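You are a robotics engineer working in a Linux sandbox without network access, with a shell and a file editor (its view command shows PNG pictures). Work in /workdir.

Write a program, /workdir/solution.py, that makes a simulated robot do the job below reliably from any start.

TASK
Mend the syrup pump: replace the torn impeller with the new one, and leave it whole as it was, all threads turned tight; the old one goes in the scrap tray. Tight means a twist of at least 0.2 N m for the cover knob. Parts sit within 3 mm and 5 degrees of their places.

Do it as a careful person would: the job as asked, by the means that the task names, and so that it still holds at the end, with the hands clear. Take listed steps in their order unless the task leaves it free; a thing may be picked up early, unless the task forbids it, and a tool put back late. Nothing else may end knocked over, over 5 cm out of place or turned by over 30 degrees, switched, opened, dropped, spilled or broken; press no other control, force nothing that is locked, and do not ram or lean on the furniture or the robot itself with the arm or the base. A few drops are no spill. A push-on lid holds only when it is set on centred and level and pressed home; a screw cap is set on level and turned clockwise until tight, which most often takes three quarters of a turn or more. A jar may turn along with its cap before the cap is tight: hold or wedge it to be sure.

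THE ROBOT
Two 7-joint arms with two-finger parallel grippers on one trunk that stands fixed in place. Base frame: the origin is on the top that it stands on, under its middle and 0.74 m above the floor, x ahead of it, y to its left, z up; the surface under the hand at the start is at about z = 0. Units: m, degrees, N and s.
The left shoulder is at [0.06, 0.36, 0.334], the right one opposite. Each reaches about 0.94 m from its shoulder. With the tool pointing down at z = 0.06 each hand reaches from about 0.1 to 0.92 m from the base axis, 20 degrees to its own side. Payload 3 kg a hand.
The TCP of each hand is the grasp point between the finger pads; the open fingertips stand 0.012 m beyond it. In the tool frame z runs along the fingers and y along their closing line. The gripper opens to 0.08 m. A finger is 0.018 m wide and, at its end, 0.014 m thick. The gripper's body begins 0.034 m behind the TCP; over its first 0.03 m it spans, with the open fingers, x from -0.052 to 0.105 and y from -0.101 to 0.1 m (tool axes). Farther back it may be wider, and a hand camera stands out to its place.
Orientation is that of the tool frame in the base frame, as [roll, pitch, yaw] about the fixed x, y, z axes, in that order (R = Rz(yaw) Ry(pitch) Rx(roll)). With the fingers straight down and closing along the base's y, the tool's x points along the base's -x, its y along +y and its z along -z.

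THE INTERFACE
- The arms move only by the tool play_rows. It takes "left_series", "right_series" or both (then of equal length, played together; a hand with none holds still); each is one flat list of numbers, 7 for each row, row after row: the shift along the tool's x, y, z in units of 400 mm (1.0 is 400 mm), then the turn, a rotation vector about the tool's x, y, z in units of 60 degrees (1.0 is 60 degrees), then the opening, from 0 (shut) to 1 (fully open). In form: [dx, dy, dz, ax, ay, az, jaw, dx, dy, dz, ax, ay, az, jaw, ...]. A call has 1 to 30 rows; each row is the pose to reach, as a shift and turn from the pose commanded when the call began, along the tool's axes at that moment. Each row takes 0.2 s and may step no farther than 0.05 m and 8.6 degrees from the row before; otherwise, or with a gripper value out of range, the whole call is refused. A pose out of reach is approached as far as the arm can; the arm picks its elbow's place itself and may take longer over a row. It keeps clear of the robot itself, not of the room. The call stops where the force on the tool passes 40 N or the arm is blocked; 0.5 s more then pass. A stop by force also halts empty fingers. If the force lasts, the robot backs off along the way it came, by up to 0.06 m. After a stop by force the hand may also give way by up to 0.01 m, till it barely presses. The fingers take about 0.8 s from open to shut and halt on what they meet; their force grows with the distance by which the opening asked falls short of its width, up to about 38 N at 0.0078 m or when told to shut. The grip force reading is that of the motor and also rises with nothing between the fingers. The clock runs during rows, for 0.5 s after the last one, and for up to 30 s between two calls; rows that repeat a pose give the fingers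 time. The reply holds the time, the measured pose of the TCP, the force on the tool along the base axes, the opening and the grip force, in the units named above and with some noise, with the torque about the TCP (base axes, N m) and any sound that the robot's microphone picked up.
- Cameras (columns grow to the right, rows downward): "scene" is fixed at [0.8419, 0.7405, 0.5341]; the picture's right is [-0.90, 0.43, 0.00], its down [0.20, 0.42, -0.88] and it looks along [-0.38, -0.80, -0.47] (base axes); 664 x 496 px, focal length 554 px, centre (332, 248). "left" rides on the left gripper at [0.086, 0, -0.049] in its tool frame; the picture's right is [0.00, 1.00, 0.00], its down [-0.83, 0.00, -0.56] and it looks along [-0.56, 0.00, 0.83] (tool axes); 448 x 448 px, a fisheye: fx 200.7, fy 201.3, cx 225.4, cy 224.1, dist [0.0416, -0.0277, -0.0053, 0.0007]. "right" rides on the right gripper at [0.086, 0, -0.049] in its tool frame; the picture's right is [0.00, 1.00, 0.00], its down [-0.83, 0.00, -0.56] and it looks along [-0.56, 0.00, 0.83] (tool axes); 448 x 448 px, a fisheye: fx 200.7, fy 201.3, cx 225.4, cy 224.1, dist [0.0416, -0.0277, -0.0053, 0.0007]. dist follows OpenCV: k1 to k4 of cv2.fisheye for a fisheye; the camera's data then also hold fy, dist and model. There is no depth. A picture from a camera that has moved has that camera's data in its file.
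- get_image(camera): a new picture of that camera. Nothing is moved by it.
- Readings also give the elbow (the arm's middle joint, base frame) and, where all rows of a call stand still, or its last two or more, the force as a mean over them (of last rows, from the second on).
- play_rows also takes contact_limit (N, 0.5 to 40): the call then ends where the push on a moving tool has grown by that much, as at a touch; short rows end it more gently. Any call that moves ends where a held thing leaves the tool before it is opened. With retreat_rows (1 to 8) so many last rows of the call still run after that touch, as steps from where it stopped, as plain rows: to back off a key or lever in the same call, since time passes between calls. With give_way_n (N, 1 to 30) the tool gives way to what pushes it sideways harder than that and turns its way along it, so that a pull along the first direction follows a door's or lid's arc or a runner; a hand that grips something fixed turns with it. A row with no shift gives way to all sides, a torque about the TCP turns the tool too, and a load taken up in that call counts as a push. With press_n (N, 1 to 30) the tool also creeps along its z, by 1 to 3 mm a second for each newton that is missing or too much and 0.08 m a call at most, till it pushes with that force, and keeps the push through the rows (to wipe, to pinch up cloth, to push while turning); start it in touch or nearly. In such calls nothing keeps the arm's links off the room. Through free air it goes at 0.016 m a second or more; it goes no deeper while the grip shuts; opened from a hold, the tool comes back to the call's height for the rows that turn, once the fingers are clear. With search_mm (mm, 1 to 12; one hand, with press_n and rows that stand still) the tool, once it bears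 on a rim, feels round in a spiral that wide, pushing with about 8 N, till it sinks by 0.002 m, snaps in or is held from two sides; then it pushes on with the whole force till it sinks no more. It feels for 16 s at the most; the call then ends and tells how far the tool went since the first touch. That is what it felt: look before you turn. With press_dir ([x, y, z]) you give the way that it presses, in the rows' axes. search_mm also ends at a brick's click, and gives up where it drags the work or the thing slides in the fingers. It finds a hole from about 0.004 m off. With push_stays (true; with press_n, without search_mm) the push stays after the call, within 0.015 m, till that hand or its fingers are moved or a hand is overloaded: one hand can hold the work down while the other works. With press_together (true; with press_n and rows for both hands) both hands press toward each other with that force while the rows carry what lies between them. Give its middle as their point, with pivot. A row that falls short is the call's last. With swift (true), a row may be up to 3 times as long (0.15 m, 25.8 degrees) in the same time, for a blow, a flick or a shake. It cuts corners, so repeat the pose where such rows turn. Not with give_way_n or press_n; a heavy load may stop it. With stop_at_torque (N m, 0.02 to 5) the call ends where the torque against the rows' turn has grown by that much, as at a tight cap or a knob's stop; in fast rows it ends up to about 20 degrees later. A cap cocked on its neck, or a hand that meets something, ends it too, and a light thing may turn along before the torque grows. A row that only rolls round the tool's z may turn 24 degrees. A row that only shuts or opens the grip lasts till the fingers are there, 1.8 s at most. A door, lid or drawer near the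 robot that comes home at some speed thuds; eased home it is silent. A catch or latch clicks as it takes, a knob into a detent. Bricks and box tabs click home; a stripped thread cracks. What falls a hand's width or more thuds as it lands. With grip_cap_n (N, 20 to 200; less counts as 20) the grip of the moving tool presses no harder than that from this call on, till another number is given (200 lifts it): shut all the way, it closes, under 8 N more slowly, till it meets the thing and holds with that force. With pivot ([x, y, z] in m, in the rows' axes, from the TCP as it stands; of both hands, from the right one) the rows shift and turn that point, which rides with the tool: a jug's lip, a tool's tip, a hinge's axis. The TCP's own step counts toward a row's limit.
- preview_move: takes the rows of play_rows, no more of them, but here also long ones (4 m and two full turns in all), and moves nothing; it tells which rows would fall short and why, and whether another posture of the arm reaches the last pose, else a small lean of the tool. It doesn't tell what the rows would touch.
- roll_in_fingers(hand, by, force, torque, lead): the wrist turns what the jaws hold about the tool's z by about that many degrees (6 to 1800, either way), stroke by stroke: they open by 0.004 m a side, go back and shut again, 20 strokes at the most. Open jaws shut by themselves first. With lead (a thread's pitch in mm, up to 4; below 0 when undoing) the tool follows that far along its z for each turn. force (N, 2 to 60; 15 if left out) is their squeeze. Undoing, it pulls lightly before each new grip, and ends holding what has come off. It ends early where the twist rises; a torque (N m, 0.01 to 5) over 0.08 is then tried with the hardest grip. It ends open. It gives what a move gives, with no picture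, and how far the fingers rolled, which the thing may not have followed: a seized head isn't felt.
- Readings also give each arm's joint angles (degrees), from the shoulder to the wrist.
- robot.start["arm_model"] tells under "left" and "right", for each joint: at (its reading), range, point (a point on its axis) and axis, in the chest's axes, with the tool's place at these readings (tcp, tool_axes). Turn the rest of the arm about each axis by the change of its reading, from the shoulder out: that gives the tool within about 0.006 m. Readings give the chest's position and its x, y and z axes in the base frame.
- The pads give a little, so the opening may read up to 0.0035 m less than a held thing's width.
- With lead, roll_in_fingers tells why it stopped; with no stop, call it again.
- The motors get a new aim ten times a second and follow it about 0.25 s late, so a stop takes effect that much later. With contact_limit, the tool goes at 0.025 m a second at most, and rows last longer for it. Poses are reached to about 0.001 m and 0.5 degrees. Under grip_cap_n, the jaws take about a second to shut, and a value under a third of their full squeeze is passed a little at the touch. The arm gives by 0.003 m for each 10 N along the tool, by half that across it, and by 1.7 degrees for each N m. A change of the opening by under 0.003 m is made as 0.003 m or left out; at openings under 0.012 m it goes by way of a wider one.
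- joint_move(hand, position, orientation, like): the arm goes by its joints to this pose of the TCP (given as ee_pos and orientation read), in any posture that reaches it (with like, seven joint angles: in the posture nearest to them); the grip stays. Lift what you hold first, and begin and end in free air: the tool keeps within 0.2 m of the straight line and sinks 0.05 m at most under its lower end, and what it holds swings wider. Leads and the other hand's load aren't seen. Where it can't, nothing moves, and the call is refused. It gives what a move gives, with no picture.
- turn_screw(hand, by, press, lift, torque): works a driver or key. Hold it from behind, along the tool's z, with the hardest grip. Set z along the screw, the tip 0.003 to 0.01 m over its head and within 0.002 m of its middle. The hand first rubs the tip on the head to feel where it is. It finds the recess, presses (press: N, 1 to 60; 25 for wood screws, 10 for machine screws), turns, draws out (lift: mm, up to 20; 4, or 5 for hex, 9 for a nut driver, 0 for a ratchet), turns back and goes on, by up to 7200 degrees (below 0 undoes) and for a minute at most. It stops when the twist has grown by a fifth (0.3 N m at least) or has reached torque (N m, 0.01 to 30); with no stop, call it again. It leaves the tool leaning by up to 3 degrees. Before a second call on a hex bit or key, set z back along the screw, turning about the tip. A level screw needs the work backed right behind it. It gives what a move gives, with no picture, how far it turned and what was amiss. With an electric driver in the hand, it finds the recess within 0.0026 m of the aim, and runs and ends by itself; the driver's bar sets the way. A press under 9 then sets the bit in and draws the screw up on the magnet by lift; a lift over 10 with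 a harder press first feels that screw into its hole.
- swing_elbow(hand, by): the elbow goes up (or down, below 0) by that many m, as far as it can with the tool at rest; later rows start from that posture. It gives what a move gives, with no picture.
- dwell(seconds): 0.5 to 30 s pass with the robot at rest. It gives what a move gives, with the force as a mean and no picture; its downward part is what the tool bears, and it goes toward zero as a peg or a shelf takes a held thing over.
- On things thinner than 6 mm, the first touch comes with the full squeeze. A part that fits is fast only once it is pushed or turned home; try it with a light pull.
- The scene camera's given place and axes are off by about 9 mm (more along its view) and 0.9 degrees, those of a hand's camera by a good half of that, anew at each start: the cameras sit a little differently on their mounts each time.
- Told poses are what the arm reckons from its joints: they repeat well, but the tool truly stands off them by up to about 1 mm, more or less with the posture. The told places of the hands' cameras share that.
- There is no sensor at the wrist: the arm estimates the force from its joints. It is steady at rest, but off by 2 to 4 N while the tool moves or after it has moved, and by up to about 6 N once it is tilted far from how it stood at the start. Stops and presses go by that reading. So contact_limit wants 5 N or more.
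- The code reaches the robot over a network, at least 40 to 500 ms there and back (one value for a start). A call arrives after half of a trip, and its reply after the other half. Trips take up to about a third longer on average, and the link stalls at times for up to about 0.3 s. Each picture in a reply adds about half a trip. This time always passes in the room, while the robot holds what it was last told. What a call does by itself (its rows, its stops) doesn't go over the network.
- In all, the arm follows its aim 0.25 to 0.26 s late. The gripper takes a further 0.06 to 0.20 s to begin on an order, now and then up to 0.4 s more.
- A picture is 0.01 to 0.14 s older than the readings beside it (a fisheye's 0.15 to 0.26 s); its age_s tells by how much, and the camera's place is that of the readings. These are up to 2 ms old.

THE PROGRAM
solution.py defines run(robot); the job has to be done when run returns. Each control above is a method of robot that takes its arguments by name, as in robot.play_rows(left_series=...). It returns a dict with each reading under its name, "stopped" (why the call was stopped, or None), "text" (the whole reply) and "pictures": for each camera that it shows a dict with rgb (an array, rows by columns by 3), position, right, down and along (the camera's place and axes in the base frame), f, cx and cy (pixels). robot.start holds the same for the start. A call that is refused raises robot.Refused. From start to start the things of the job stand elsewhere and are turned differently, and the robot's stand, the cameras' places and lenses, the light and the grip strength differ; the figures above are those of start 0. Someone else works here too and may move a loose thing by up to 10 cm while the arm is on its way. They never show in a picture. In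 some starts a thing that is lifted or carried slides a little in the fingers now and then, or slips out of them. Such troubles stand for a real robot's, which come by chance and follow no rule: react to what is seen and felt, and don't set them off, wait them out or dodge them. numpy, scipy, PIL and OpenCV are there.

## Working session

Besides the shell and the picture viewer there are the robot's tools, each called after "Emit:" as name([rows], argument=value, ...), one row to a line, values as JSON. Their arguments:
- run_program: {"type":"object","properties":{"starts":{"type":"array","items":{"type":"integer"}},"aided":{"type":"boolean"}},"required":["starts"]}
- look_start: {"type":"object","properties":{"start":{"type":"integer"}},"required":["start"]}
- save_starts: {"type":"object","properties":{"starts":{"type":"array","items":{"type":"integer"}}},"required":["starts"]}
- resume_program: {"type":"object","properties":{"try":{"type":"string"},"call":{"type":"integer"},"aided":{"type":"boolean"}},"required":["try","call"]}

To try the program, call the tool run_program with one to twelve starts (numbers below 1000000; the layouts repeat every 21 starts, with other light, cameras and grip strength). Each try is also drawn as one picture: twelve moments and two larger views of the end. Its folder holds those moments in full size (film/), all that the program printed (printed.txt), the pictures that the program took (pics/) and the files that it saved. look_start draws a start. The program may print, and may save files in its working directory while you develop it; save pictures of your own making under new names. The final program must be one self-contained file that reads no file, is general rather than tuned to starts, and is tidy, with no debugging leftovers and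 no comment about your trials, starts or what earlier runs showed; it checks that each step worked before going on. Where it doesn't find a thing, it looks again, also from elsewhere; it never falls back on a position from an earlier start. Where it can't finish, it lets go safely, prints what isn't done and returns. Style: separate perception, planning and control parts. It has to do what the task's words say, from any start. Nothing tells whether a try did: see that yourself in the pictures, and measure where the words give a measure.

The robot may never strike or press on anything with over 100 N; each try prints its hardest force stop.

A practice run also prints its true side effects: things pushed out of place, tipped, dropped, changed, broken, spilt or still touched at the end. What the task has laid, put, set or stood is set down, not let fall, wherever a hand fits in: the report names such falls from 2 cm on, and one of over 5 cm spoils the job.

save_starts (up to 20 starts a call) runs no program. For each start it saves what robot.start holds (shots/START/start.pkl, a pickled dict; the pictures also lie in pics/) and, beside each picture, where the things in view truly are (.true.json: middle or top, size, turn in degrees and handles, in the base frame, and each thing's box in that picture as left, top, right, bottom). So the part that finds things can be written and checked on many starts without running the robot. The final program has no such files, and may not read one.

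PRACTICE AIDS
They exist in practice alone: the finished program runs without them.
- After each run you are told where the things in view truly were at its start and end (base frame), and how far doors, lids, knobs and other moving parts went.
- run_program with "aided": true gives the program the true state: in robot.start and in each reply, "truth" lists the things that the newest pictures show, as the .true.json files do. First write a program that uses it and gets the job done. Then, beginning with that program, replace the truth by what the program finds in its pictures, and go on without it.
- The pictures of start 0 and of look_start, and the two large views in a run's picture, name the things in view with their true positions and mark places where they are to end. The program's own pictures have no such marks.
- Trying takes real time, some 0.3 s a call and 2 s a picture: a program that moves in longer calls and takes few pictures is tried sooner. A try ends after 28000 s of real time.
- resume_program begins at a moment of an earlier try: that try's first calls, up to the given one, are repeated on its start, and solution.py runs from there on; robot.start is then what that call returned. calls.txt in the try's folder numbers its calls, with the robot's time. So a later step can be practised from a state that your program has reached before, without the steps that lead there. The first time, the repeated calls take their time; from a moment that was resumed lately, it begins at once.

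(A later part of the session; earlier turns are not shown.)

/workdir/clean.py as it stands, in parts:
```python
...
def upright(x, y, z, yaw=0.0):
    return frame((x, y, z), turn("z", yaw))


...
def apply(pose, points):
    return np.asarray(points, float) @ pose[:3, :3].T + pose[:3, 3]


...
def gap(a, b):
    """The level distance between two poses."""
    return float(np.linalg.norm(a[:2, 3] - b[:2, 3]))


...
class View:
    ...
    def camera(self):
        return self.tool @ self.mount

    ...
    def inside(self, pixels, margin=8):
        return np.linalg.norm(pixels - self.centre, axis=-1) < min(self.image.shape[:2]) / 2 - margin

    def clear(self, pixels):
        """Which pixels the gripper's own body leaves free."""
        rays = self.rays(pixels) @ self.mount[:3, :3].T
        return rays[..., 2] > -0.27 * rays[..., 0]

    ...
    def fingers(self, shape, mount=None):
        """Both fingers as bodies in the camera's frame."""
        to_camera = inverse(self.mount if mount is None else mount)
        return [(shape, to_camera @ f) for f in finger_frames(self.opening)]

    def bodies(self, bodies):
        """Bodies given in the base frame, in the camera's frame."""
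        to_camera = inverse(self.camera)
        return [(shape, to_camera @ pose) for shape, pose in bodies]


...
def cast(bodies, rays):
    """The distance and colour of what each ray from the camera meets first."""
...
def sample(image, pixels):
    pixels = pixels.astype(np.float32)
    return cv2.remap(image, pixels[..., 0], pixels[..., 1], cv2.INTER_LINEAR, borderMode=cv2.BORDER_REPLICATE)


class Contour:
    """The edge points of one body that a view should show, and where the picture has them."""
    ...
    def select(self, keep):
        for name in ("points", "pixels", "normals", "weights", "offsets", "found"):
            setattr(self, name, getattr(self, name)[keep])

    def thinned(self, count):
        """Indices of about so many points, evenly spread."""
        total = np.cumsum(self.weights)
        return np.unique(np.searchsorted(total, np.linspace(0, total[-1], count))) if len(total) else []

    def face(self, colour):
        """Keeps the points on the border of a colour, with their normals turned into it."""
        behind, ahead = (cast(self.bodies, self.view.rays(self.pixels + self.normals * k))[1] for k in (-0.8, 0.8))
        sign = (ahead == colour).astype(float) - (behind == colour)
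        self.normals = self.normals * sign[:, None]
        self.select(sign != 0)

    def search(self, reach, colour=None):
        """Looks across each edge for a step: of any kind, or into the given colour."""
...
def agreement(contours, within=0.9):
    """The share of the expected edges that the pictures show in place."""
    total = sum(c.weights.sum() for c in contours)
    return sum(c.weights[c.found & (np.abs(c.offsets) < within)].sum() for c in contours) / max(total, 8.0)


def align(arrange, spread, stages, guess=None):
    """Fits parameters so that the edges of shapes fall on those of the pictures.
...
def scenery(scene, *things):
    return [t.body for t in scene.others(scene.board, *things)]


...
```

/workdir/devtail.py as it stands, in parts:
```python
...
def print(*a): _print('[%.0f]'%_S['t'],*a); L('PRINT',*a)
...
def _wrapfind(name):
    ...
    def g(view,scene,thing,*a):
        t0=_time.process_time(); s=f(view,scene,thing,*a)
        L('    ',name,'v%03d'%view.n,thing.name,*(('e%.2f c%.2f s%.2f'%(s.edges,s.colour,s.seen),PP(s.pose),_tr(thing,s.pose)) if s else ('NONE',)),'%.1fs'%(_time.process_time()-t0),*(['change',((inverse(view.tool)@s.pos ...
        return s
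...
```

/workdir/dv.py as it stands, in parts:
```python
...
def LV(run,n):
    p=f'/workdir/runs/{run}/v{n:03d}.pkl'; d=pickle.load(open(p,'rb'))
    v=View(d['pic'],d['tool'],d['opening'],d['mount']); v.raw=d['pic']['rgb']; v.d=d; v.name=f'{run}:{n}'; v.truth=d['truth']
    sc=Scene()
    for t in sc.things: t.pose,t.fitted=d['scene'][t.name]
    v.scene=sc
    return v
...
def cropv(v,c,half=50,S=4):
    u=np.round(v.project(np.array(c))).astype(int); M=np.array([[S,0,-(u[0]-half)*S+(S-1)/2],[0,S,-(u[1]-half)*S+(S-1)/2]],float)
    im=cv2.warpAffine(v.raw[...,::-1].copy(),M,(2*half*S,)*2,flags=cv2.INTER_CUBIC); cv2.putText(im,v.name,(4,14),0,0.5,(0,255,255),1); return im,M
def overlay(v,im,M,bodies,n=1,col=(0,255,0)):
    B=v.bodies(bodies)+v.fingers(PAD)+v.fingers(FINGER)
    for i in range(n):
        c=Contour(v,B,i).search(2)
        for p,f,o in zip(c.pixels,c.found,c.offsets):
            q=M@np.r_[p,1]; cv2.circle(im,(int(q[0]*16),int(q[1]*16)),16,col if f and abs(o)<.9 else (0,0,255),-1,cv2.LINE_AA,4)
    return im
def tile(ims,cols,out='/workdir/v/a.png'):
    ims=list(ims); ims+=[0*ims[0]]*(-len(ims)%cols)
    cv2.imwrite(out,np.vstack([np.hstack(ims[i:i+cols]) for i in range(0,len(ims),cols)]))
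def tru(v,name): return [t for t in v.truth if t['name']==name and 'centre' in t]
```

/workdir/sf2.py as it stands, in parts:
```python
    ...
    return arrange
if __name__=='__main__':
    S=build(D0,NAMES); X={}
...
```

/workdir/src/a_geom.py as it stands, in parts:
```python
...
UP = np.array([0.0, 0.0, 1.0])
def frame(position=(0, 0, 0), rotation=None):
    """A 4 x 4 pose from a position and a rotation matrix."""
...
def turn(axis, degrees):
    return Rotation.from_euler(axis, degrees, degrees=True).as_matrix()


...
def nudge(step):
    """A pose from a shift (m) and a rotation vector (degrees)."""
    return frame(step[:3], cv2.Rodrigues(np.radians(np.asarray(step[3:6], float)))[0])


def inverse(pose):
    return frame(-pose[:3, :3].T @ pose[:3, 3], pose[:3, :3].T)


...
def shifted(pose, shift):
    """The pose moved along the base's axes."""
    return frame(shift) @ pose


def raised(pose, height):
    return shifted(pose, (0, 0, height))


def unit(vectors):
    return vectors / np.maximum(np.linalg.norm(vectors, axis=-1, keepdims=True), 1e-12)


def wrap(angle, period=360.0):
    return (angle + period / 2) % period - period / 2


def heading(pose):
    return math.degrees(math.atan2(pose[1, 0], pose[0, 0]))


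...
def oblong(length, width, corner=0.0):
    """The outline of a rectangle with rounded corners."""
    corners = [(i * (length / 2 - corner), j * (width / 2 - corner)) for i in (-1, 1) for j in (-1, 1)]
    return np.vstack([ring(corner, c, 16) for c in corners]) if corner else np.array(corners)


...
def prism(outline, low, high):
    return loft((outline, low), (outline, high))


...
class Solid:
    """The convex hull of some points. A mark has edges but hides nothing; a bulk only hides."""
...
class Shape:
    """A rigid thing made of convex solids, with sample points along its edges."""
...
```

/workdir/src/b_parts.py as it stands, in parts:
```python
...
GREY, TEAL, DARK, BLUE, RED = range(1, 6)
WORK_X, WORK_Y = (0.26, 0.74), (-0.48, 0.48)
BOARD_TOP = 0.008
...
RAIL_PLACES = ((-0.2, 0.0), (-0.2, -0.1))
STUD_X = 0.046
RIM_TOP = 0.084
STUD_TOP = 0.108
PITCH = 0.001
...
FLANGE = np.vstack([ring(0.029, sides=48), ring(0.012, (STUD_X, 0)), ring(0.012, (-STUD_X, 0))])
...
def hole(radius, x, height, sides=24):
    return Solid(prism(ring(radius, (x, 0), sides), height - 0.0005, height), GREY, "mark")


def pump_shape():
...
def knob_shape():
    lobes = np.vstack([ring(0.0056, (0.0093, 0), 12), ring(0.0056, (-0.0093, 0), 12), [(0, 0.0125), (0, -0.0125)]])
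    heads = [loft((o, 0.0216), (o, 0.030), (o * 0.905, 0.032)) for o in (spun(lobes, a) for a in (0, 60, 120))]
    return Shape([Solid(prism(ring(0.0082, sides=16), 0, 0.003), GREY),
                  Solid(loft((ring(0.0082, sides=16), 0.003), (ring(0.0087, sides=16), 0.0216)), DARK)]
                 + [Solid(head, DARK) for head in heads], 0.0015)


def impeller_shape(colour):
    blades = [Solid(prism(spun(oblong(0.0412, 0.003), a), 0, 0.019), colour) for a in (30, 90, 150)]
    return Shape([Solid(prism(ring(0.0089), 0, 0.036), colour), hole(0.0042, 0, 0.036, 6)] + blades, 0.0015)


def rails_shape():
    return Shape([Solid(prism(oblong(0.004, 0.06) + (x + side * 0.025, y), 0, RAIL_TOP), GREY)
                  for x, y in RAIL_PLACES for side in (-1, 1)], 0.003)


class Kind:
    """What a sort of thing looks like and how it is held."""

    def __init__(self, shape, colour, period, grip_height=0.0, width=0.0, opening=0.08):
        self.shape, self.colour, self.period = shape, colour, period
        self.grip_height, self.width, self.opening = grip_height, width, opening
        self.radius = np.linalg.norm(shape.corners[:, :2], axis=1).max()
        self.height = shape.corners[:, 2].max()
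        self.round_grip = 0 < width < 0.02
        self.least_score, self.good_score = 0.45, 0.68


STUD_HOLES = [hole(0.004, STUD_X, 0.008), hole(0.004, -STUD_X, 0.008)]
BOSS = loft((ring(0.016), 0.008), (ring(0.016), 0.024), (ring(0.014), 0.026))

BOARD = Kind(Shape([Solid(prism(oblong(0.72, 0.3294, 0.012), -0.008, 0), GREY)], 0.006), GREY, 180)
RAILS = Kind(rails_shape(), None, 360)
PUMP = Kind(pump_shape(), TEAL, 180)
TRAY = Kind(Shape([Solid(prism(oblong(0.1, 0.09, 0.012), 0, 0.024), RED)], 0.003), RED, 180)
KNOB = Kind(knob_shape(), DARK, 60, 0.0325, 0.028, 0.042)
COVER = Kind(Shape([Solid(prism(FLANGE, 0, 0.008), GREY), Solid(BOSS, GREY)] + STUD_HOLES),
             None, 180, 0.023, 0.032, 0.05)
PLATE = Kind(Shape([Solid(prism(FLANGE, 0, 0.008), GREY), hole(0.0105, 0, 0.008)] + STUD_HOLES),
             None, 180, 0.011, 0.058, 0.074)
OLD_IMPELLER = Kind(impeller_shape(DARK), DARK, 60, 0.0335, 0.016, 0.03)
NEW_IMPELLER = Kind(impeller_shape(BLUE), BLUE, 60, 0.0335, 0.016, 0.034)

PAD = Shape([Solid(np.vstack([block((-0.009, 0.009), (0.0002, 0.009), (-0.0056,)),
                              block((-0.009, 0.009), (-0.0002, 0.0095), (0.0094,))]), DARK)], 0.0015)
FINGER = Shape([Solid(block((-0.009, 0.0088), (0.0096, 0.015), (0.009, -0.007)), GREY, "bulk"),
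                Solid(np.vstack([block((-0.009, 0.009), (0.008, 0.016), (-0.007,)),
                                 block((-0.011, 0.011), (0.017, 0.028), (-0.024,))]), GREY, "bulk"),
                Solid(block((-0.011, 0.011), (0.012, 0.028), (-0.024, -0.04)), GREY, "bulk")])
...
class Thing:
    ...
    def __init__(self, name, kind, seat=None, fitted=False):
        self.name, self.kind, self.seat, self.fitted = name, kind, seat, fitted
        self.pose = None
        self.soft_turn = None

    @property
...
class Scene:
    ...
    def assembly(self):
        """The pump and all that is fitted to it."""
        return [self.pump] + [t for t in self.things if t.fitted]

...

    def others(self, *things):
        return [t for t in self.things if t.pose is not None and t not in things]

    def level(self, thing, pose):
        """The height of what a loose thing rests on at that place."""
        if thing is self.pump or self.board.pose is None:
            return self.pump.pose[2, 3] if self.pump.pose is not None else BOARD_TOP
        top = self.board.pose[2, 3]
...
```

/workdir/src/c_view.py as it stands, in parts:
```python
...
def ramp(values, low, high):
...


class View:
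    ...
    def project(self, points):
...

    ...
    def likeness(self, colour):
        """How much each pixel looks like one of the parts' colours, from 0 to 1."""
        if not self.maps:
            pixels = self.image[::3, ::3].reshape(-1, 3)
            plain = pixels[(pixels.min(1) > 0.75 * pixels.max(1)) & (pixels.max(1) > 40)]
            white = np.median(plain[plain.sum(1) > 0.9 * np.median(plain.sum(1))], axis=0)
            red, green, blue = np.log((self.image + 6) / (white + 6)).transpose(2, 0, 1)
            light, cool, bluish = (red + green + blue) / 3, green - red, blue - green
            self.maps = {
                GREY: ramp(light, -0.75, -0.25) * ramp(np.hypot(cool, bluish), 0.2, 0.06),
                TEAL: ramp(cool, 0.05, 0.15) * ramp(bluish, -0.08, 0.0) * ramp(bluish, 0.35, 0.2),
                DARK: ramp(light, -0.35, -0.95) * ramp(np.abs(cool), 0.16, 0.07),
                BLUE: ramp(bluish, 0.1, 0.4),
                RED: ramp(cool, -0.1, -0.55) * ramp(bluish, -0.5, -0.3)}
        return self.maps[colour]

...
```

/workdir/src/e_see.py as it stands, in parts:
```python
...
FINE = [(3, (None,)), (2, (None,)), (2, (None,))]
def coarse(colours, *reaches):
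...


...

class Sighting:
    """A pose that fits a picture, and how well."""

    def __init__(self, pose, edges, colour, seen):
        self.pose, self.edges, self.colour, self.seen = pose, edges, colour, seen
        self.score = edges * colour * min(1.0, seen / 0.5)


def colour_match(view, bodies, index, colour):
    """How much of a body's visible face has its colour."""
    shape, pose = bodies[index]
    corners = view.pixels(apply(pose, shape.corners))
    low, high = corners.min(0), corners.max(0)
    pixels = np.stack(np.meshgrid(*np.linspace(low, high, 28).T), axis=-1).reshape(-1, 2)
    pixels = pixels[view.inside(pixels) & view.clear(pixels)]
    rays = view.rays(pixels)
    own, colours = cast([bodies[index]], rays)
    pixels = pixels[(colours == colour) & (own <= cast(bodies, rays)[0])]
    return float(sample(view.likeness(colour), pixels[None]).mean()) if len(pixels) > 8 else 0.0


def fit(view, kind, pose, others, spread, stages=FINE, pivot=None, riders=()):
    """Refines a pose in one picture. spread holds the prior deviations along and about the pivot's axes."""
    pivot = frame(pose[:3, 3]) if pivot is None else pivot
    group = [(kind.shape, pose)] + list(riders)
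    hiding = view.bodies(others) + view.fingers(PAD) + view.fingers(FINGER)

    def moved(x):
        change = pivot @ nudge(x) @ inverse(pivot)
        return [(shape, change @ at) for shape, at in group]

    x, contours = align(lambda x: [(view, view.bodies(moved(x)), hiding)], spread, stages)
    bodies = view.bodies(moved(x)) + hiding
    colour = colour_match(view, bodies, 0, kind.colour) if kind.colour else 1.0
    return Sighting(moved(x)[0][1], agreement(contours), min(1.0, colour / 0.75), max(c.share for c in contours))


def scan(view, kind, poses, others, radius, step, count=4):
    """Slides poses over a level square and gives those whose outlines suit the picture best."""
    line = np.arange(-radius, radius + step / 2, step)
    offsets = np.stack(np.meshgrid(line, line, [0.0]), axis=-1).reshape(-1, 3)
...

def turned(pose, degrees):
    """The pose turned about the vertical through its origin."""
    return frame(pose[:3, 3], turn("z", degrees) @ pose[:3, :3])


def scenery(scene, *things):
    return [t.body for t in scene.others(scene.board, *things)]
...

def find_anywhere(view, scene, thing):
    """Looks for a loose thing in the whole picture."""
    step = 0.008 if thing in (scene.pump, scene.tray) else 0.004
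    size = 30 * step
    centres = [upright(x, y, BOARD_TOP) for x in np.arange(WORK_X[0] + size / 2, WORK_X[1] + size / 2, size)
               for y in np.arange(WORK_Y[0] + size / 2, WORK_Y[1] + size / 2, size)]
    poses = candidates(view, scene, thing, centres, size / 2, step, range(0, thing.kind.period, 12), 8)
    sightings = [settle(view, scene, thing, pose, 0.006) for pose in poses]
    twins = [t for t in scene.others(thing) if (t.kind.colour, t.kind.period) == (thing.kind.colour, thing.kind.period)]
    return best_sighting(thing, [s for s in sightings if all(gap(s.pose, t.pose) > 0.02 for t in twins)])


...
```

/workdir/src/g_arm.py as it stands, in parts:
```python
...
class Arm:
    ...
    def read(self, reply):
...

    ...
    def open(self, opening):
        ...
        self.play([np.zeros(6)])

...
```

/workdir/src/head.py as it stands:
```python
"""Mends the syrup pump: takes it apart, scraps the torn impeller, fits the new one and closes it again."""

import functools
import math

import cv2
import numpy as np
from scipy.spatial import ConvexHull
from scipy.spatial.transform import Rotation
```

View /workdir/v/a.png

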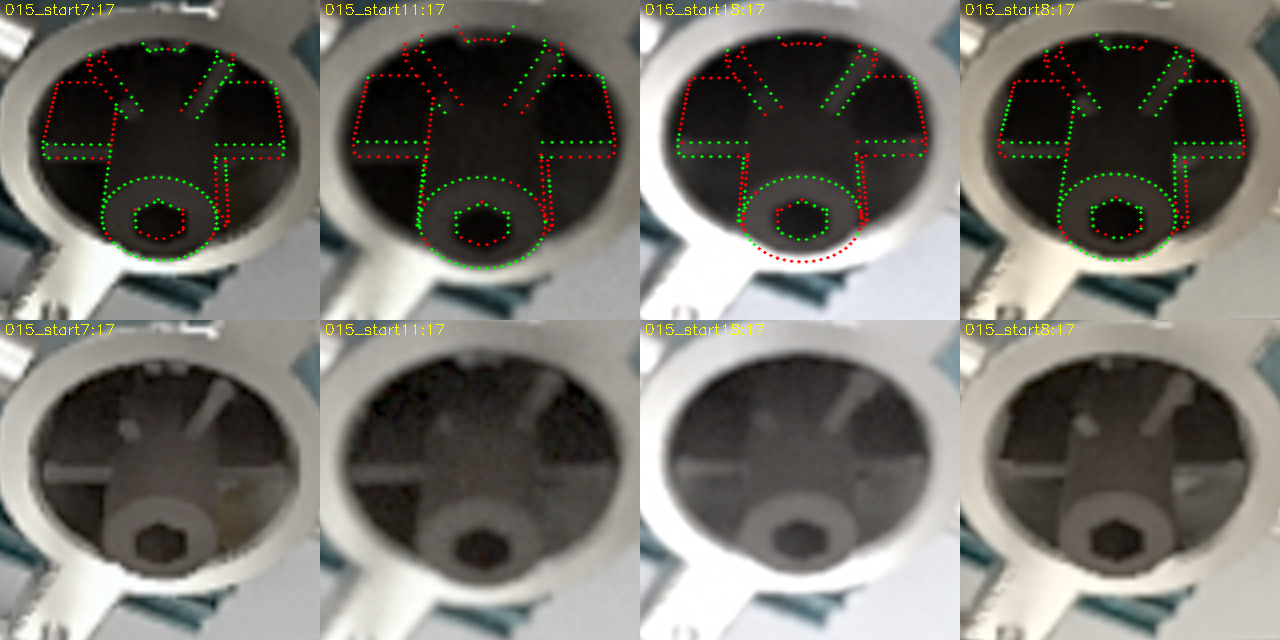

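```bash
cd /workdir && cat >> dv.py <<'P'
def truepose(v,thing,near=None):
    n={'cover':'pump cover','pump':'syrup pump'}.get(thing.name,'cover knob' if 'knob' in thing.name else thing.name)
    c=tru(v,n) if v.truth else []
    if not c: return None
    near=thing.pose if near is None else near
    t=min(c,key=lambda t:np.linalg.norm(t['centre']-near[:3,3])) if near is not None else c[0]
    h={'syrup pump':.054}.get(n,thing.kind.height/2)
    return upright(t['centre'][0],t['centre'][1],t['centre'][2]-h,t['yaw']+(30 if thing.kind.period==60 else 0))
P
python3 - <<'P'
exec(open('/workdir/dv.py').read())
import collections
def chans(v):
    pixels = v.image[::3, ::3].reshape(-1, 3)
    plain = pixels[(pixels.min(1) > 0.75 * pixels.max(1)) & (pixels.max(1) > 40)]
    white = np.median(plain[plain.sum(1) > 0.9 * np.median(plain.sum(1))], axis=0)
    r,g,b=np.log((v.image + 6) / (white + 6)).transpose(2, 0, 1)
    return np.stack([(r+g+b)/3,g-r,b-g],-1),white
out=collections.defaultdict(list)
for run in sorted(glob.glob('runs/01[45]_*')):
    run=run[5:]
    for n in range(5,45,1):
        if not os.path.exists(f'runs/{run}/v{n:03d}.pkl'): continue
        v=LV(run,n); sc=v.scene; ch,white=chans(v)
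        for th in sc.knobs+[sc.old,sc.new,sc.pump,sc.tray]:
            if th.pose is None or (th is sc.old and sc.plate.fitted and th.fitted) or (th is sc.new and th.fitted and sc.plate.fitted): continue
            tp=truepose(v,th)
            if tp is None or gap(tp,th.pose)>.004 or np.linalg.norm(th.pose[:3,3]-v.camera[:3,3])>.3: continue
            B=v.bodies([th.body]+scenery(sc,th))+v.fingers(PAD)+v.fingers(FINGER)
            c=v.pixels(apply(B[0][1],th.kind.shape.corners)); px=np.stack(np.meshgrid(*np.linspace(c.min(0),c.max(0),20).T),-1).reshape(-1,2)
            px=px[v.inside(px)&v.clear(px)]
            if len(px)<20: continue
            rays=v.rays(px); own,col=cast(B[:1],rays); px=px[(col==th.kind.colour)&(own<=cast(B,rays)[0])]
            if len(px)<40: continue
            out[th.name.split()[-1] if 'knob' in th.name else th.name].append(np.median(sample(ch,px[None])[0],0))
for k,a in out.items():
    a=np.array(a); print(k,len(a)); print(np.percentile(a,[0,2,10,50,90,98,100],axis=0).T)
P
```

```text
knob 502
[[-1.62 -1.5  -1.35 -1.02 -0.84 -0.59 -0.43]
 [-0.03 -0.03 -0.02 -0.01  0.01  0.03  0.07]
 [-0.02 -0.02 -0.01  0.01  0.02  0.05  0.08]]
new impeller 184
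[[-1.4  -1.28 -1.22 -1.06 -0.79 -0.52 -0.28]
 [ 0.18  0.31  0.43  0.54  0.61  0.64  0.65]
 [ 0.29  0.41  0.47  0.56  0.58  0.58  0.59]]
pump 314
[[-1.29 -1.1  -0.98 -0.82 -0.7  -0.66 -0.56]
 [ 0.18  0.2   0.22  0.28  0.36  0.39  0.41]
 [ 0.04  0.04  0.05  0.06  0.08  0.08  0.09]]
torn impeller 81
[[-1.97 -1.94 -1.87 -1.64 -0.85 -0.27 -0.22]
 [-0.36 -0.32 -0.28 -0.1  -0.05 -0.    0.01]
 [-0.09 -0.08 -0.08 -0.05 -0.02 -0.01  0.  ]]
scrap tray 70
[[-0.98 -0.96 -0.89 -0.68 -0.52 -0.45 -0.42]
 [-0.95 -0.89 -0.87 -0.82 -0.62 -0.58 -0.55]
 [-0.09 -0.09 -0.07 -0.06 -0.04 -0.03 -0.03]]
```

```bash
cd /workdir && cp -r src src_v1 && python3 - <<'P'
def sub(p,a,b):
    s=open(p).read(); assert s.count(a)==1,(p,a,s.count(a)); open(p,'w').write(s.replace(a,b))
def between(p,a,b,new):
    s=open(p).read(); i=s.index(a); j=s.index(b,i) if b else len(s); open(p,'w').write(s[:i]+new+s[j:])
sub('src/c_view.py',"DARK: ramp(light, -0.35, -0.95) * ramp(np.abs(cool), 0.16, 0.07),","DARK: ramp(light, -0.3, -0.9) * ramp(cool, 0.16, 0.07) * ramp(cool, -0.5, -0.33),")
between('src/b_parts.py','class Kind:','STUD_HOLES =','''class Kind:
    """What a sort of thing looks like and how it is held.

    period is the turn that leaves it unchanged, least_score the match from which it counts as seen,
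    and falls are the (axis, degrees) by which it may lie tipped over.
    """

    def __init__(self, shape, colour, period, least_score=0.6, grip=(0.0, 0.0, 0.0), falls=(), soft=False):
        self.shape, self.colour, self.period, self.least_score = shape, colour, period, least_score
        self.grip_height, self.width, self.opening = grip
        self.falls, self.soft, self.flat = falls, soft, period == 180
        self.radius = np.linalg.norm(shape.corners[:, :2], axis=1).max()
        self.middle = UP * shape.corners[:, 2].max() / 2

    def lying(self, rotation):
        """Its pose when it is turned so and lies at the origin."""
        lowest = (self.shape.corners @ rotation[2]).min()
        return frame(np.r_[-(rotation @ self.middle)[:2], -lowest], rotation)


''')
between('src/b_parts.py','BOARD = Kind','PAD = Shape','''BOARD = Kind(Shape([Solid(prism(oblong(0.72, 0.3294, 0.012), -0.008, 0), GREY)], 0.006), GREY, 180)
RAILS = Kind(rails_shape(), None, 360)
PUMP = Kind(pump_shape(), TEAL, 180, 0.55)
TRAY = Kind(Shape([Solid(prism(oblong(0.1, 0.09, 0.012), 0, 0.024), RED)], 0.003), RED, 180, 0.35)
KNOB = Kind(knob_shape(), DARK, 60, 0.52, (0.0325, 0.028, 0.042), (("x", 82), ("x", 180)))
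COVER = Kind(Shape([Solid(prism(FLANGE, 0, 0.008), GREY), Solid(BOSS, GREY)] + STUD_HOLES),
             None, 180, 0.6, (0.023, 0.032, 0.05), (("y", 22),))
PLATE = Kind(Shape([Solid(prism(FLANGE, 0, 0.008), GREY), hole(0.0105, 0, 0.008)] + STUD_HOLES),
             None, 180, 0.6, (0.011, 0.058, 0.074), (("y", 22),))
OLD_IMPELLER = Kind(impeller_shape(DARK), DARK, 60, 0.42, (0.0335, 0.016, 0.03), (("y", 35), ("y", 90)), True)
NEW_IMPELLER = Kind(impeller_shape(BLUE), BLUE, 60, 0.58, (0.0335, 0.016, 0.034), (("y", 35), ("y", 90)), True)

''')
sub('src/b_parts.py','''        self.pose = None
        self.soft_turn = None
''','''        self.pose, self.lost, self.soft_turn = None, False, None
''')
between('src/b_parts.py','    def others(self',None,'''    def others(self, *things):
        return [t for t in self.things if t.pose is not None and not t.lost and t not in things]

    def group(self, thing):
        """A thing and all that moves with it."""
        return self.assembly() if thing is self.pump else [thing]
''')
sub('src/b_parts.py','STUD_X = 0.046\n','STUD_X = 0.046\nBASE_TOP = 0.048\n')

between('src/e_see.py','class Sighting',None,'''class Sighting:
    """A pose that fits the pictures, and how well."""

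    def __init__(self, pose, edges, colour, seen):
        self.pose, self.edges, self.colour, self.seen = pose, edges, colour, seen
        self.score = edges * colour * min(1.0, seen / 0.5)


def colour_samples(view, bodies, colour):
    """How much the visible face of the first body has its colour, point by point."""
    shape, pose = bodies[0]
    corners = view.pixels(apply(pose, shape.corners))
    pixels = np.stack(np.meshgrid(*np.linspace(corners.min(0), corners.max(0), 28).T), axis=-1).reshape(-1, 2)
    pixels = pixels[view.inside(pixels) & view.clear(pixels)]
    rays = view.rays(pixels)
    own, colours = cast(bodies[:1], rays)
    pixels = pixels[(colours == colour) & (own <= cast(bodies, rays)[0])]
    return sample(view.likeness(colour), pixels[None])[0] if len(pixels) else np.zeros(1)


def fit(views, kind, pose, others, spread, stages, pivot=None, riders=()):
    """Refines a pose. spread holds the prior deviations along and about the pivot's axes."""
    pivot = frame(apply(pose, kind.middle)) if pivot is None else pivot
    group = [(kind.shape, pose)] + list(riders)
    hiding = [view.bodies(others) + view.fingers(PAD) + view.fingers(FINGER) for view in views]

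    def change(x):
        return pivot @ nudge(x) @ inverse(pivot)

    def arrange(x):
        moved = [(shape, change(x) @ at) for shape, at in group]
        return [(view, view.bodies(moved), hidden) for view, hidden in zip(views, hiding)]

    x, contours = align(arrange, spread, stages)
    colour = 1.0
    if kind.colour:
        colour = np.concatenate([colour_samples(v, own + hidden, kind.colour) for v, own, hidden in arrange(x)]).mean()
    seen = np.mean([max(c.share for c in contours if c.view is view) for view in views])
    return Sighting(change(x) @ pose, agreement(contours), min(1.0, colour / 0.65), seen)


def stages_for(kind, *reaches):
    """First after the kind's colour, if it has one, then after any edge. The tray is told by colour alone."""
    return coarse((kind.colour,), *reaches) + (coarse((RED,), 3) if kind is TRAY else FINE)


def outline_scores(view, kind, poses, others, offsets, step):
    """How well the outline of each pose, moved by each offset, suits a picture."""
    scores = np.zeros((len(poses), len(offsets)))
    pixel = view.project(poses[0][:3, 3])
    if not (view.inside(pixel, -40) and view.clear(pixel - (0, 40))):
        return scores
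    to_camera = inverse(view.camera)
    shifts = offsets @ to_camera[:3, :3].T
    blur = 0.4 * step * view.focal[0] / np.linalg.norm(apply(to_camera, poses[0][:3, 3]))
    image = cv2.GaussianBlur(view.likeness(kind.colour) if kind.colour else view.image, (0, 0), max(blur, 0.7))
    for k, pose in enumerate(poses):
        contour = Contour(view, view.bodies([(kind.shape, pose)] + list(others)), 0, whole=True)
        if kind.colour:
            contour.face(kind.colour)
        contour.select(contour.thinned(70))
        if len(contour.points) < 10:
            continue
        pixels = view.pixels(apply(to_camera @ pose, contour.points) + shifts[:, None])
        across = contour.normals * max(blur, 1.0) * 1.3
        steps = sample(image, pixels + across) - sample(image, pixels - across)
        if not kind.colour:
            along = across[:, ::-1] * (1, -1)
            noise = np.abs(sample(image, pixels + along) - sample(image, pixels - along)).mean(2)
            steps = np.tanh(np.abs(steps).mean(2) / 12) - np.tanh(noise / 12)
        scores[k] = (steps * (view.inside(pixels) & view.clear(pixels))).mean(1)
    return scores


def scan(views, kind, poses, radius, step, others=(), count=4):
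    """Slides poses over a level square. Gives (score, pose) for the best places."""
    line = np.arange(-radius, radius + step / 2, step)
    offsets = np.stack(np.meshgrid(line, line, [0.0]), axis=-1).reshape(-1, 3)
    scores = np.mean([outline_scores(view, kind, poses, others, offsets, step) for view in views], axis=0)
    best = []
    for _ in range(count):
        k, i = np.unravel_index(scores.argmax(), scores.shape)
        if scores[k, i] < 0.08:
            break
        best.append((scores[k, i], shifted(poses[k], offsets[i])))
        scores[:, np.linalg.norm(offsets - offsets[i], axis=1) < max(3 * step, kind.radius / 2)] = 0
    return best


def scan_step(kind):
    return 0.008 if kind in (PUMP, TRAY) else 0.004


def scenery(scene, thing):
    return [t.body for t in scene.others(scene.board, *scene.group(thing))]


def refine(views, scene, thing, pose, spread, *reaches):
    riders = [(t.kind.shape, pose @ t.seat) for t in scene.group(thing)[1:] if t.kind.flat]
    return fit(views, thing.kind, pose, scenery(scene, thing), spread, stages_for(thing.kind, *reaches), None, riders)


def best_sighting(sightings, least):
    best = max(sightings, key=lambda s: s.score, default=None)
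    return best if best and best.score > least else None


def find_near(view, scene, thing):
    """Looks for a loose thing where it was last seen."""
    step = scan_step(thing.kind) / 2
    poses = [turned(thing.pose, yaw) for yaw in range(-20, 21, 5)]
    poses = [thing.pose] + [pose for _, pose in scan([view], thing.kind, poses, 4 * step, step, scenery(scene, thing), 1)]
    return best_sighting([refine([view], scene, thing, pose, (0.003, 0.003, 0, 0, 0, 6), 5, 3) for pose in poses],
                         thing.kind.least_score)


def promising(views, scene, thing, centres, rotation, period, count):
    """The poses that suit the pictures best, with a thing lying in one way in squares around some centres."""
    kind, step = thing.kind, scan_step(thing.kind)
    yaws = np.arange(0, period, min(15, math.degrees(1.7 * step / kind.radius)))
    found = [entry for centre in centres
             for entry in scan(views, kind, [upright(*centre, yaw) @ kind.lying(rotation) for yaw in yaws],
                               15 * step, step)]
    twins = [t for t in scene.others(thing) if (t.kind.colour, t.kind.period) == (kind.colour, kind.period)]
    poses = [pose for _, pose in sorted(found, key=lambda entry: -entry[0])]
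    return [pose for pose in poses if all(apart(apply(pose, kind.middle), t) for t in twins)][:count]


def apart(point, thing):
    """Whether a point lies off a thing: beside it or over it."""
    x, y, z = apply(inverse(thing.pose), point)
    return math.hypot(x, y) > 0.02 or z > 2 * thing.kind.middle[2] + 0.002


def squares(kind, xs, ys, height):
    """Centres of the squares that a scan needs to cover an area."""
    size = 30 * scan_step(kind)
    return [(x, y, height) for x in np.arange(xs[0] + size / 2, xs[1] + size / 4, size)
            for y in np.arange(ys[0] + size / 2, ys[1] + size / 4, size)]


def find_standing(view, scene, thing):
    """Looks in a whole picture for a thing that stands on the board."""
    centres = squares(thing.kind, WORK_X, WORK_Y, BOARD_TOP)
    poses = promising([view], scene, thing, centres, np.eye(3), thing.kind.period, 8)
    return best_sighting([refine([view], scene, thing, pose, (0.006, 0.006, 0, 0, 0, 6), 6, 3) for pose in poses],
                         thing.kind.least_score)


def find_lost(views, scene, thing, x, y):
    """Looks in pictures from several sides for a thing near a place: on the board or the pump, upright or not."""
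    kind, pump = thing.kind, scene.pump.pose
    centres = squares(kind, (x - 0.12, x + 0.12), (y - 0.12, y + 0.12), BOARD_TOP + 0.002 * bool(kind.falls))
    spread = (0.004, 0.004, 0.005, 7, 7, 7) if kind.falls else (0.006, 0.006, 0, 0, 0, 6)
    sightings = []
    if kind.falls and math.hypot(x - pump[0, 3], y - pump[1, 3]) < 0.18:
        centres += [apply(pump, (side * 0.03, 0, height)) for side in (-1, 1)
                    for height in (BASE_TOP, RIM_TOP - 0.012, RIM_TOP, RIM_TOP + 0.012, STUD_TOP)]
    for axis, degrees in (("x", 0),) + kind.falls:
        period = 360 if degrees % 180 else kind.period
        poses = promising(views, scene, thing, centres, turn(axis, degrees), period, 5)
        sightings += [refine(views, scene, thing, pose, spread, 6, 4, 3) for pose in poses]
        if best_sighting(sightings, 0.72):
            break
    return best_sighting(sightings, 0.85 * kind.least_score)


def find_board(view, scene):
    """The board under the pump."""
    found = scan([view], BOARD, [turned(scene.pump.pose, yaw) for yaw in range(-30, 31, 5)], 0.12, 0.012, count=1)
    return found[0][1] if found else None


def find_rails(view, scene):
    """Which way round the board lies, told by its rails."""
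    poses = [turned(scene.board.pose, yaw) for yaw in (0, 180)]
    hiding, spread = scenery(scene, scene.rails), (0.001, 0.001, 0, 0, 0, 0.1)
    return max(poses, key=lambda pose: fit([view], RAILS, pose, hiding, spread, FINE).edges)


def find_on_seat(view, scene, thing):
    """The height and turn of a thing that sits on its stud or shaft."""
    seat, flat = scene.pump.pose @ thing.seat, thing.kind.flat
    spread = (0.0003, 0.0003, 0.003, 0.3, 0.3, 1 if flat else 10)
    rises = {0, 0.003, 0.006, round(thing.pose[2, 3] - seat[2, 3], 3)}
    poses = [raised(turned(seat, yaw), rise) for rise in rises for yaw in ((0,) if flat else (0, 15, 30, 45))]
    return best_sighting([refine([view], scene, thing, pose, spread, 5, 3) for pose in poses], thing.kind.least_score)


def find_in_hand(view, scene, thing, grasp):
    """A held thing's pose, which may have shifted between the fingers."""
    kind, others = thing.kind, scenery(scene, thing)

    def attempt(change, spread):
        return fit([view], kind, view.tool @ nudge(change) @ grasp, others, spread, stages_for(kind, 5, 4), view.tool)

    unmoved = attempt(np.zeros(6), (0.001, 0.0003, 0.0007, 0.4, 1.5, 4))
    sightings = [attempt((x, 0, z, 0, tilt, 0), (0.001, 0.0003, 0.002, 0.7, 3, 6))
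                 for x, tilt in ((0, 0), (-0.003, 0), (0.003, 0), (0, -10), (0, 10)) for z in (0, 0.003, 0.006)]
    unmoved.score += 0.04
    return best_sighting([unmoved] + sightings, 0.55)
''')
sub('src/a_geom.py','''def unit(vectors):''','''def turned(pose, degrees):
    """The pose turned about the vertical through its origin."""
    return frame(pose[:3, 3], turn("z", degrees) @ pose[:3, :3])


def unit(vectors):''')
P
sed -i "s/v.scene=sc/v.scene=sc; v.n=n/; s/thing.kind.height\/2/thing.kind.middle[2]/" dv.py; sed -i "s/thing.kind.height\/2/thing.kind.middle[2]/" devtail.py
cat > t4.py <<'P'
# replay all single-view finds of logged runs with the present code
exec(open('/workdir/dv.py').read())
import re,collections,multiprocessing as mp
cv2.setNumThreads(1)
def job(run):
    out=[]
    for l in open(f'runs/{run}/log.txt'):
        m=re.match(r'\s+(find_\w+) v(\d+) (.*?) (e\d|NONE)',l)
        if not m or (len(sys.argv)>2 and not re.search(sys.argv[2],l)): continue
        f,n,name=m[1],int(m[2]),m[3]; f={'find_anywhere':'find_standing'}.get(f,f)
        if f=='find_lost': continue
        v=LV(run,n); sc=v.scene; th=[t for t in sc.things if t.name==name][0]
        if f=='find_standing' and name not in('pump','scrap tray','new impeller'): continue
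        if f!='find_standing' and th.pose is None: continue
        t0=time.process_time()
        s=globals()[f](v,sc,th,*([v.d['grasp']] if f=='find_in_hand' else [])); dt=time.process_time()-t0
        tp=truepose(v,th,s.pose) if s else None
        e=(apply(s.pose,th.kind.middle)-apply(tp,th.kind.middle))*1e3 if tp is not None else np.full(3,np.nan)
        out.append((f,name.replace('left ','').replace('right ',''),run,n,s.score if s else 0,e,wrap(heading(s.pose)-heading(tp),th.kind.period) if tp is not None else np.nan,dt))
    return out
if __name__=='__main__':
    runs=[r[5:] for r in sorted(glob.glob('runs/'+sys.argv[1]))]
    R=[x for o in mp.Pool(os.cpu_count()).map(job,runs,1) for x in o]
    G=collections.defaultdict(list)
    for r in R: G[r[:2]].append(r)
    for k,a in sorted(G.items()):
        sc=np.array([r[4] for r in a]); e=np.array([np.abs(r[5]).max() for r in a]); y=np.abs([r[6] for r in a])
        print('%-14s %-14s n%3d score %.2f %.2f %.2f err %.1f %.1f yaw %.1f t%.1f'%(*k,len(a),*np.percentile(sc,[0,10,50]),*np.nanpercentile(e,[90,100]),np.nanmax(y),np.mean([r[7] for r in a])),[(r[2][-9:],r[3],round(r[4],2),r[5].round(1).tolist()) for r in a if r[4]==0 or np.abs(r[5]).max()>2.6][:4])
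P
nproc; time OMP_NUM_THREADS=1 OPENBLAS_NUM_THREADS=1 python3 t4.py '015_*' 2>&1 | cut -c1-260
```

```text
2
find_in_hand   cover          n 17 score 0.60 0.63 0.72 err 0.7 0.8 yaw 0.9 t0.2 []
find_in_hand   knob           n 36 score 0.00 0.66 0.77 err 0.8 1.2 yaw 11.1 t0.3 [('15_start7', 8, 0, [nan, nan, nan])]
find_in_hand   new impeller   n 16 score 0.56 0.63 0.70 err 2.6 2.7 yaw 2.7 t0.4 [('5_start31', 23, np.float64(0.67), [-2.4, 1.1, -2.7]), ('5_start46', 21, np.float64(0.56), [0.3, -2.7, -2.1])]
find_in_hand   wear plate     n 18 score 0.76 0.78 0.86 err 0.8 1.0 yaw 0.9 t0.2 []
find_near      cover          n  9 score 0.78 0.79 0.82 err 0.5 0.6 yaw 0.4 t0.0 []
find_near      knob           n 15 score 0.59 0.67 0.77 err 0.9 1.2 yaw 2.1 t0.1 []
find_near      new impeller   n 16 score 0.76 0.80 0.90 err 1.0 1.2 yaw 1.2 t0.1 []
find_near      pump           n158 score 0.61 0.72 0.80 err 1.0 1.7 yaw 0.9 t0.2 []
find_near      scrap tray     n 10 score 0.41 0.43 0.50 err 4.1 5.2 yaw 89.7 t0.1 [('5_start31', 21, np.float64(0.49), [4.0, 4.0, -0.3]), ('5_start46', 18, np.float64(0.41), [-5.2, 3.9, 0.1])]
find_near      wear plate     n 10 score 0.00 0.77 0.90 err 0.8 1.0 yaw 0.9 t0.0 [('5_start31', 30, 0, [nan, nan, nan])]
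find_on_seat   cover          n 17 score 0.78 0.84 0.86 err 0.8 0.9 yaw 0.6 t0.1 []
find_on_seat   knob           n 62 score 0.00 0.64 0.70 err 0.9 1.3 yaw 3.7 t0.3 [('5_start20', 32, 0, [nan, nan, nan]), ('5_start61', 7, 0, [nan, nan, nan])]
find_on_seat   new impeller   n  8 score 0.63 0.67 0.74 err 1.4 1.4 yaw 1.2 t0.4 []
find_on_seat   torn impeller  n 10 score 0.51 0.53 0.59 err 0.9 1.0 yaw 1.0 t0.3 []
find_on_seat   wear plate     n 18 score 0.62 0.74 0.87 err 0.9 1.0 yaw 0.6 t0.1 []
find_standing  new impeller   n 20 score 0.69 0.71 0.77 err 8.2 8.9 yaw 5.3 t1.4 [('5_start11', 13, np.float64(0.7), [-3.5, -1.9, 0.0]), ('5_start12', 1, np.float64(0.77), [-1.5, 5.8, 0.0]), ('5_start12', 13, np.float64(0.71), [8.9, -0.2, 0.0]), ('5_start18', 
find_standing  pump           n 20 score 0.00 0.61 0.82 err 6.8 8.6 yaw 0.9 t2.8 [('5_start11', 13, np.float64(0.61), [-4.0, -1.7, -1.4]), ('5_start12', 1, np.float64(0.77), [-0.7, 5.2, -1.4]), ('5_start12', 13, np.float64(0.9), [8.1, -0.3, -1.4]), ('5_start20
find_standing  scrap tray     n 22 score 0.00 0.38 0.50 err 9.7 15.1 yaw 89.3 t1.3 [('5_start11', 1, np.float64(0.63), [0.4, 4.1, -0.0]), ('5_start11', 13, np.float64(0.6), [-1.3, 4.0, -0.0]), ('5_start12', 1, np.float64(0.41), [-3.6, 7.8, -0.0]), ('5_start12'
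real	1m39.957s
user	3m12.736s
sys	0m0.506s
```

```bash
cd /workdir; rm -f v/a.png && python3 - <<'P'
exec(open('/workdir/dv.py').read())
import re
ims=[]
for r,n,nm in (('015_start7',8,'left knob'),('015_start20',32,None),('015_start61',7,'left knob'),('015_start46',18,'scrap tray'),('015_start31',21,'scrap tray'),('015_start9',19,'scrap tray')):
    print([l.strip()[:110] for l in open(f'runs/{r}/log.txt') if re.search(r'find.* v%03d'%n,l)])
    v=LV(r,n); sc=v.scene; th=[t for t in sc.things if t.name==(nm or 'left knob')][0]
    pose=th.pose if 'knob' in th.name else truepose(v,th)
    if pose is None: pose=th.pose
    s=refine([v],sc,th,pose,(.001,.001,.001,.3,.3,5),5,3); print(r,n,'%.2f %.2f %.2f'%(s.edges,s.colour,s.seen),heading(s.pose),heading(pose))
    im,M=cropv(v,apply(pose,th.kind.middle),*((50,4) if 'knob' in th.name else (100,2))); ims.append(overlay(v,im,M,[(th.kind.shape,s.pose if 'knob' in th.name else pose)]+scenery(sc,th)))
tile(ims,3)
for r in sorted(glob.glob('runs/015*')):
    for l in open(r+'/log.txt'):
        m=re.search(r'find_anywhere v(\d+) (pump|scrap tray)',l)
        if m:
            v=LV(r[5:],int(m[1])); th=[t for t in v.scene.things if t.name==m[2]][0]; th.kind.least_score=0; s=find_standing(v,v.scene,th)
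            if s is None or s.score<(.66 if m[2]=='pump' else .42): print(r,m[1],m[2],s and '%.2f %.2f %.2f'%(s.edges,s.colour,s.seen),s and s.pose[:3,3]*1e3,l[30:80])
P
```

```text
['find_in_hand v008 left knob e0.51 c1.00 s0.86 (365.5 -148.6 27.0 y-178.8 l3.2) ERR [-0.3, 0.4, -0.0] yaw -15.8']
015_start7 8 0.44 1.00 0.85 -178.70522559248963 -179.80000000000007
['find_near v032 pump e0.84 c1.00 s0.97 (522.6 21.9 8.1 y89.9 l0.0) ERR [-1.4, 0.9, 0.1] yaw -0.1 truetilt 0 0.3', 'find_on_seat v032 left knob e0.63 c1.00 s1.00 (522.7 67.9 108.7 y148.6 l0.0) ERR [-0.3, 0.9, 0.7] yaw 0.6 true']
015_start20 32 0.28 1.00 1.00 117.5232297093032 118.04013133916257
['find_near v007 pump e0.87 c1.00 s0.98 (474.4 -30.0 8.2 y89.6 l0.0) ERR [-0.6, -0.0, 0.2] yaw -0.4 truetilt 0 0', 'find_on_seat v007 left knob e0.82 c1.00 s1.00 (474.7 16.0 108.4 y120.1 l0.0) ERR [-0.3, 0.0, 0.4] yaw 0.1 true']
015_start61 7 0.81 1.00 1.00 119.90284383420016 119.59044586175713
['find_near v018 scrap tray NONE 0.1s', 'find_anywhere v018 scrap tray e0.50 c1.00 s0.86 (535.2 299.4 8.1 y90.3 l0.0) ERR [0.2, -0.6, 0.1] yaw 0.3 true']
015_start46 18 0.63 1.00 0.86 89.84218470421787 89.99999999999999
['find_near v021 scrap tray e0.50 c1.00 s0.87 (539.0 303.9 7.7 y179.7 l0.0) ERR [4.0, 3.9, -0.3] yaw 89.7 trueti']
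015_start31 21 0.44 1.00 0.86 90.12245246155877 89.99999999999999
['find_near v019 new impeller e0.92 c1.00 s1.00 (423.1 131.8 8.0 y37.4 l0.0) ERR [0.1, -0.2, -0.0] yaw -0.6 true']
015_start9 19 0.53 1.00 0.63 -85.52566325621041 -86.0
runs/015_start11 001 pump 0.58 1.00 0.98 [475.78 -30.71   6.6 ] 0.60 c0.98 s0.98 (475.8 -30.6 8.0 y91.1 l0.0) ERR 
runs/015_start11 013 pump 0.61 1.00 1.00 [470.97 -31.67   6.6 ] 0.70 c1.00 s1.00 (471.6 -32.1 8.0 y89.7 l0.0) ERR 
runs/015_start12 001 scrap tray 0.41 1.00 1.00 [531.38 257.79   8.  ] tray e0.57 c1.00 s1.00 (535.6 247.8 7.6 y90.8 l0.0
runs/015_start12 013 scrap tray 0.38 1.00 1.00 [542.77 254.48   8.  ] tray e0.52 c1.00 s1.00 (535.1 248.3 8.4 y90.8 l0.0
runs/015_start20 013 scrap tray 0.33 1.00 1.00 [538.03 303.93   8.  ] tray NONE 1.3s

runs/015_start31 001 pump 0.54 1.00 0.98 [517.99  14.01   6.6 ] 0.52 c1.00 s0.98 (518.2 14.2 8.0 y89.9 l0.0) ERR [
runs/015_start7 013 scrap tray 0.38 1.00 1.00 [499.58 239.2    8.  ] tray e0.56 c1.00 s1.00 (485.5 249.1 8.1 y89.0 l0.0
runs/015_start9 013 scrap tray 0.33 1.00 1.00 [484.79 266.07   8.  ] tray e0.54 c1.00 s1.00 (483.5 266.7 8.0 y89.1 l0.0
```

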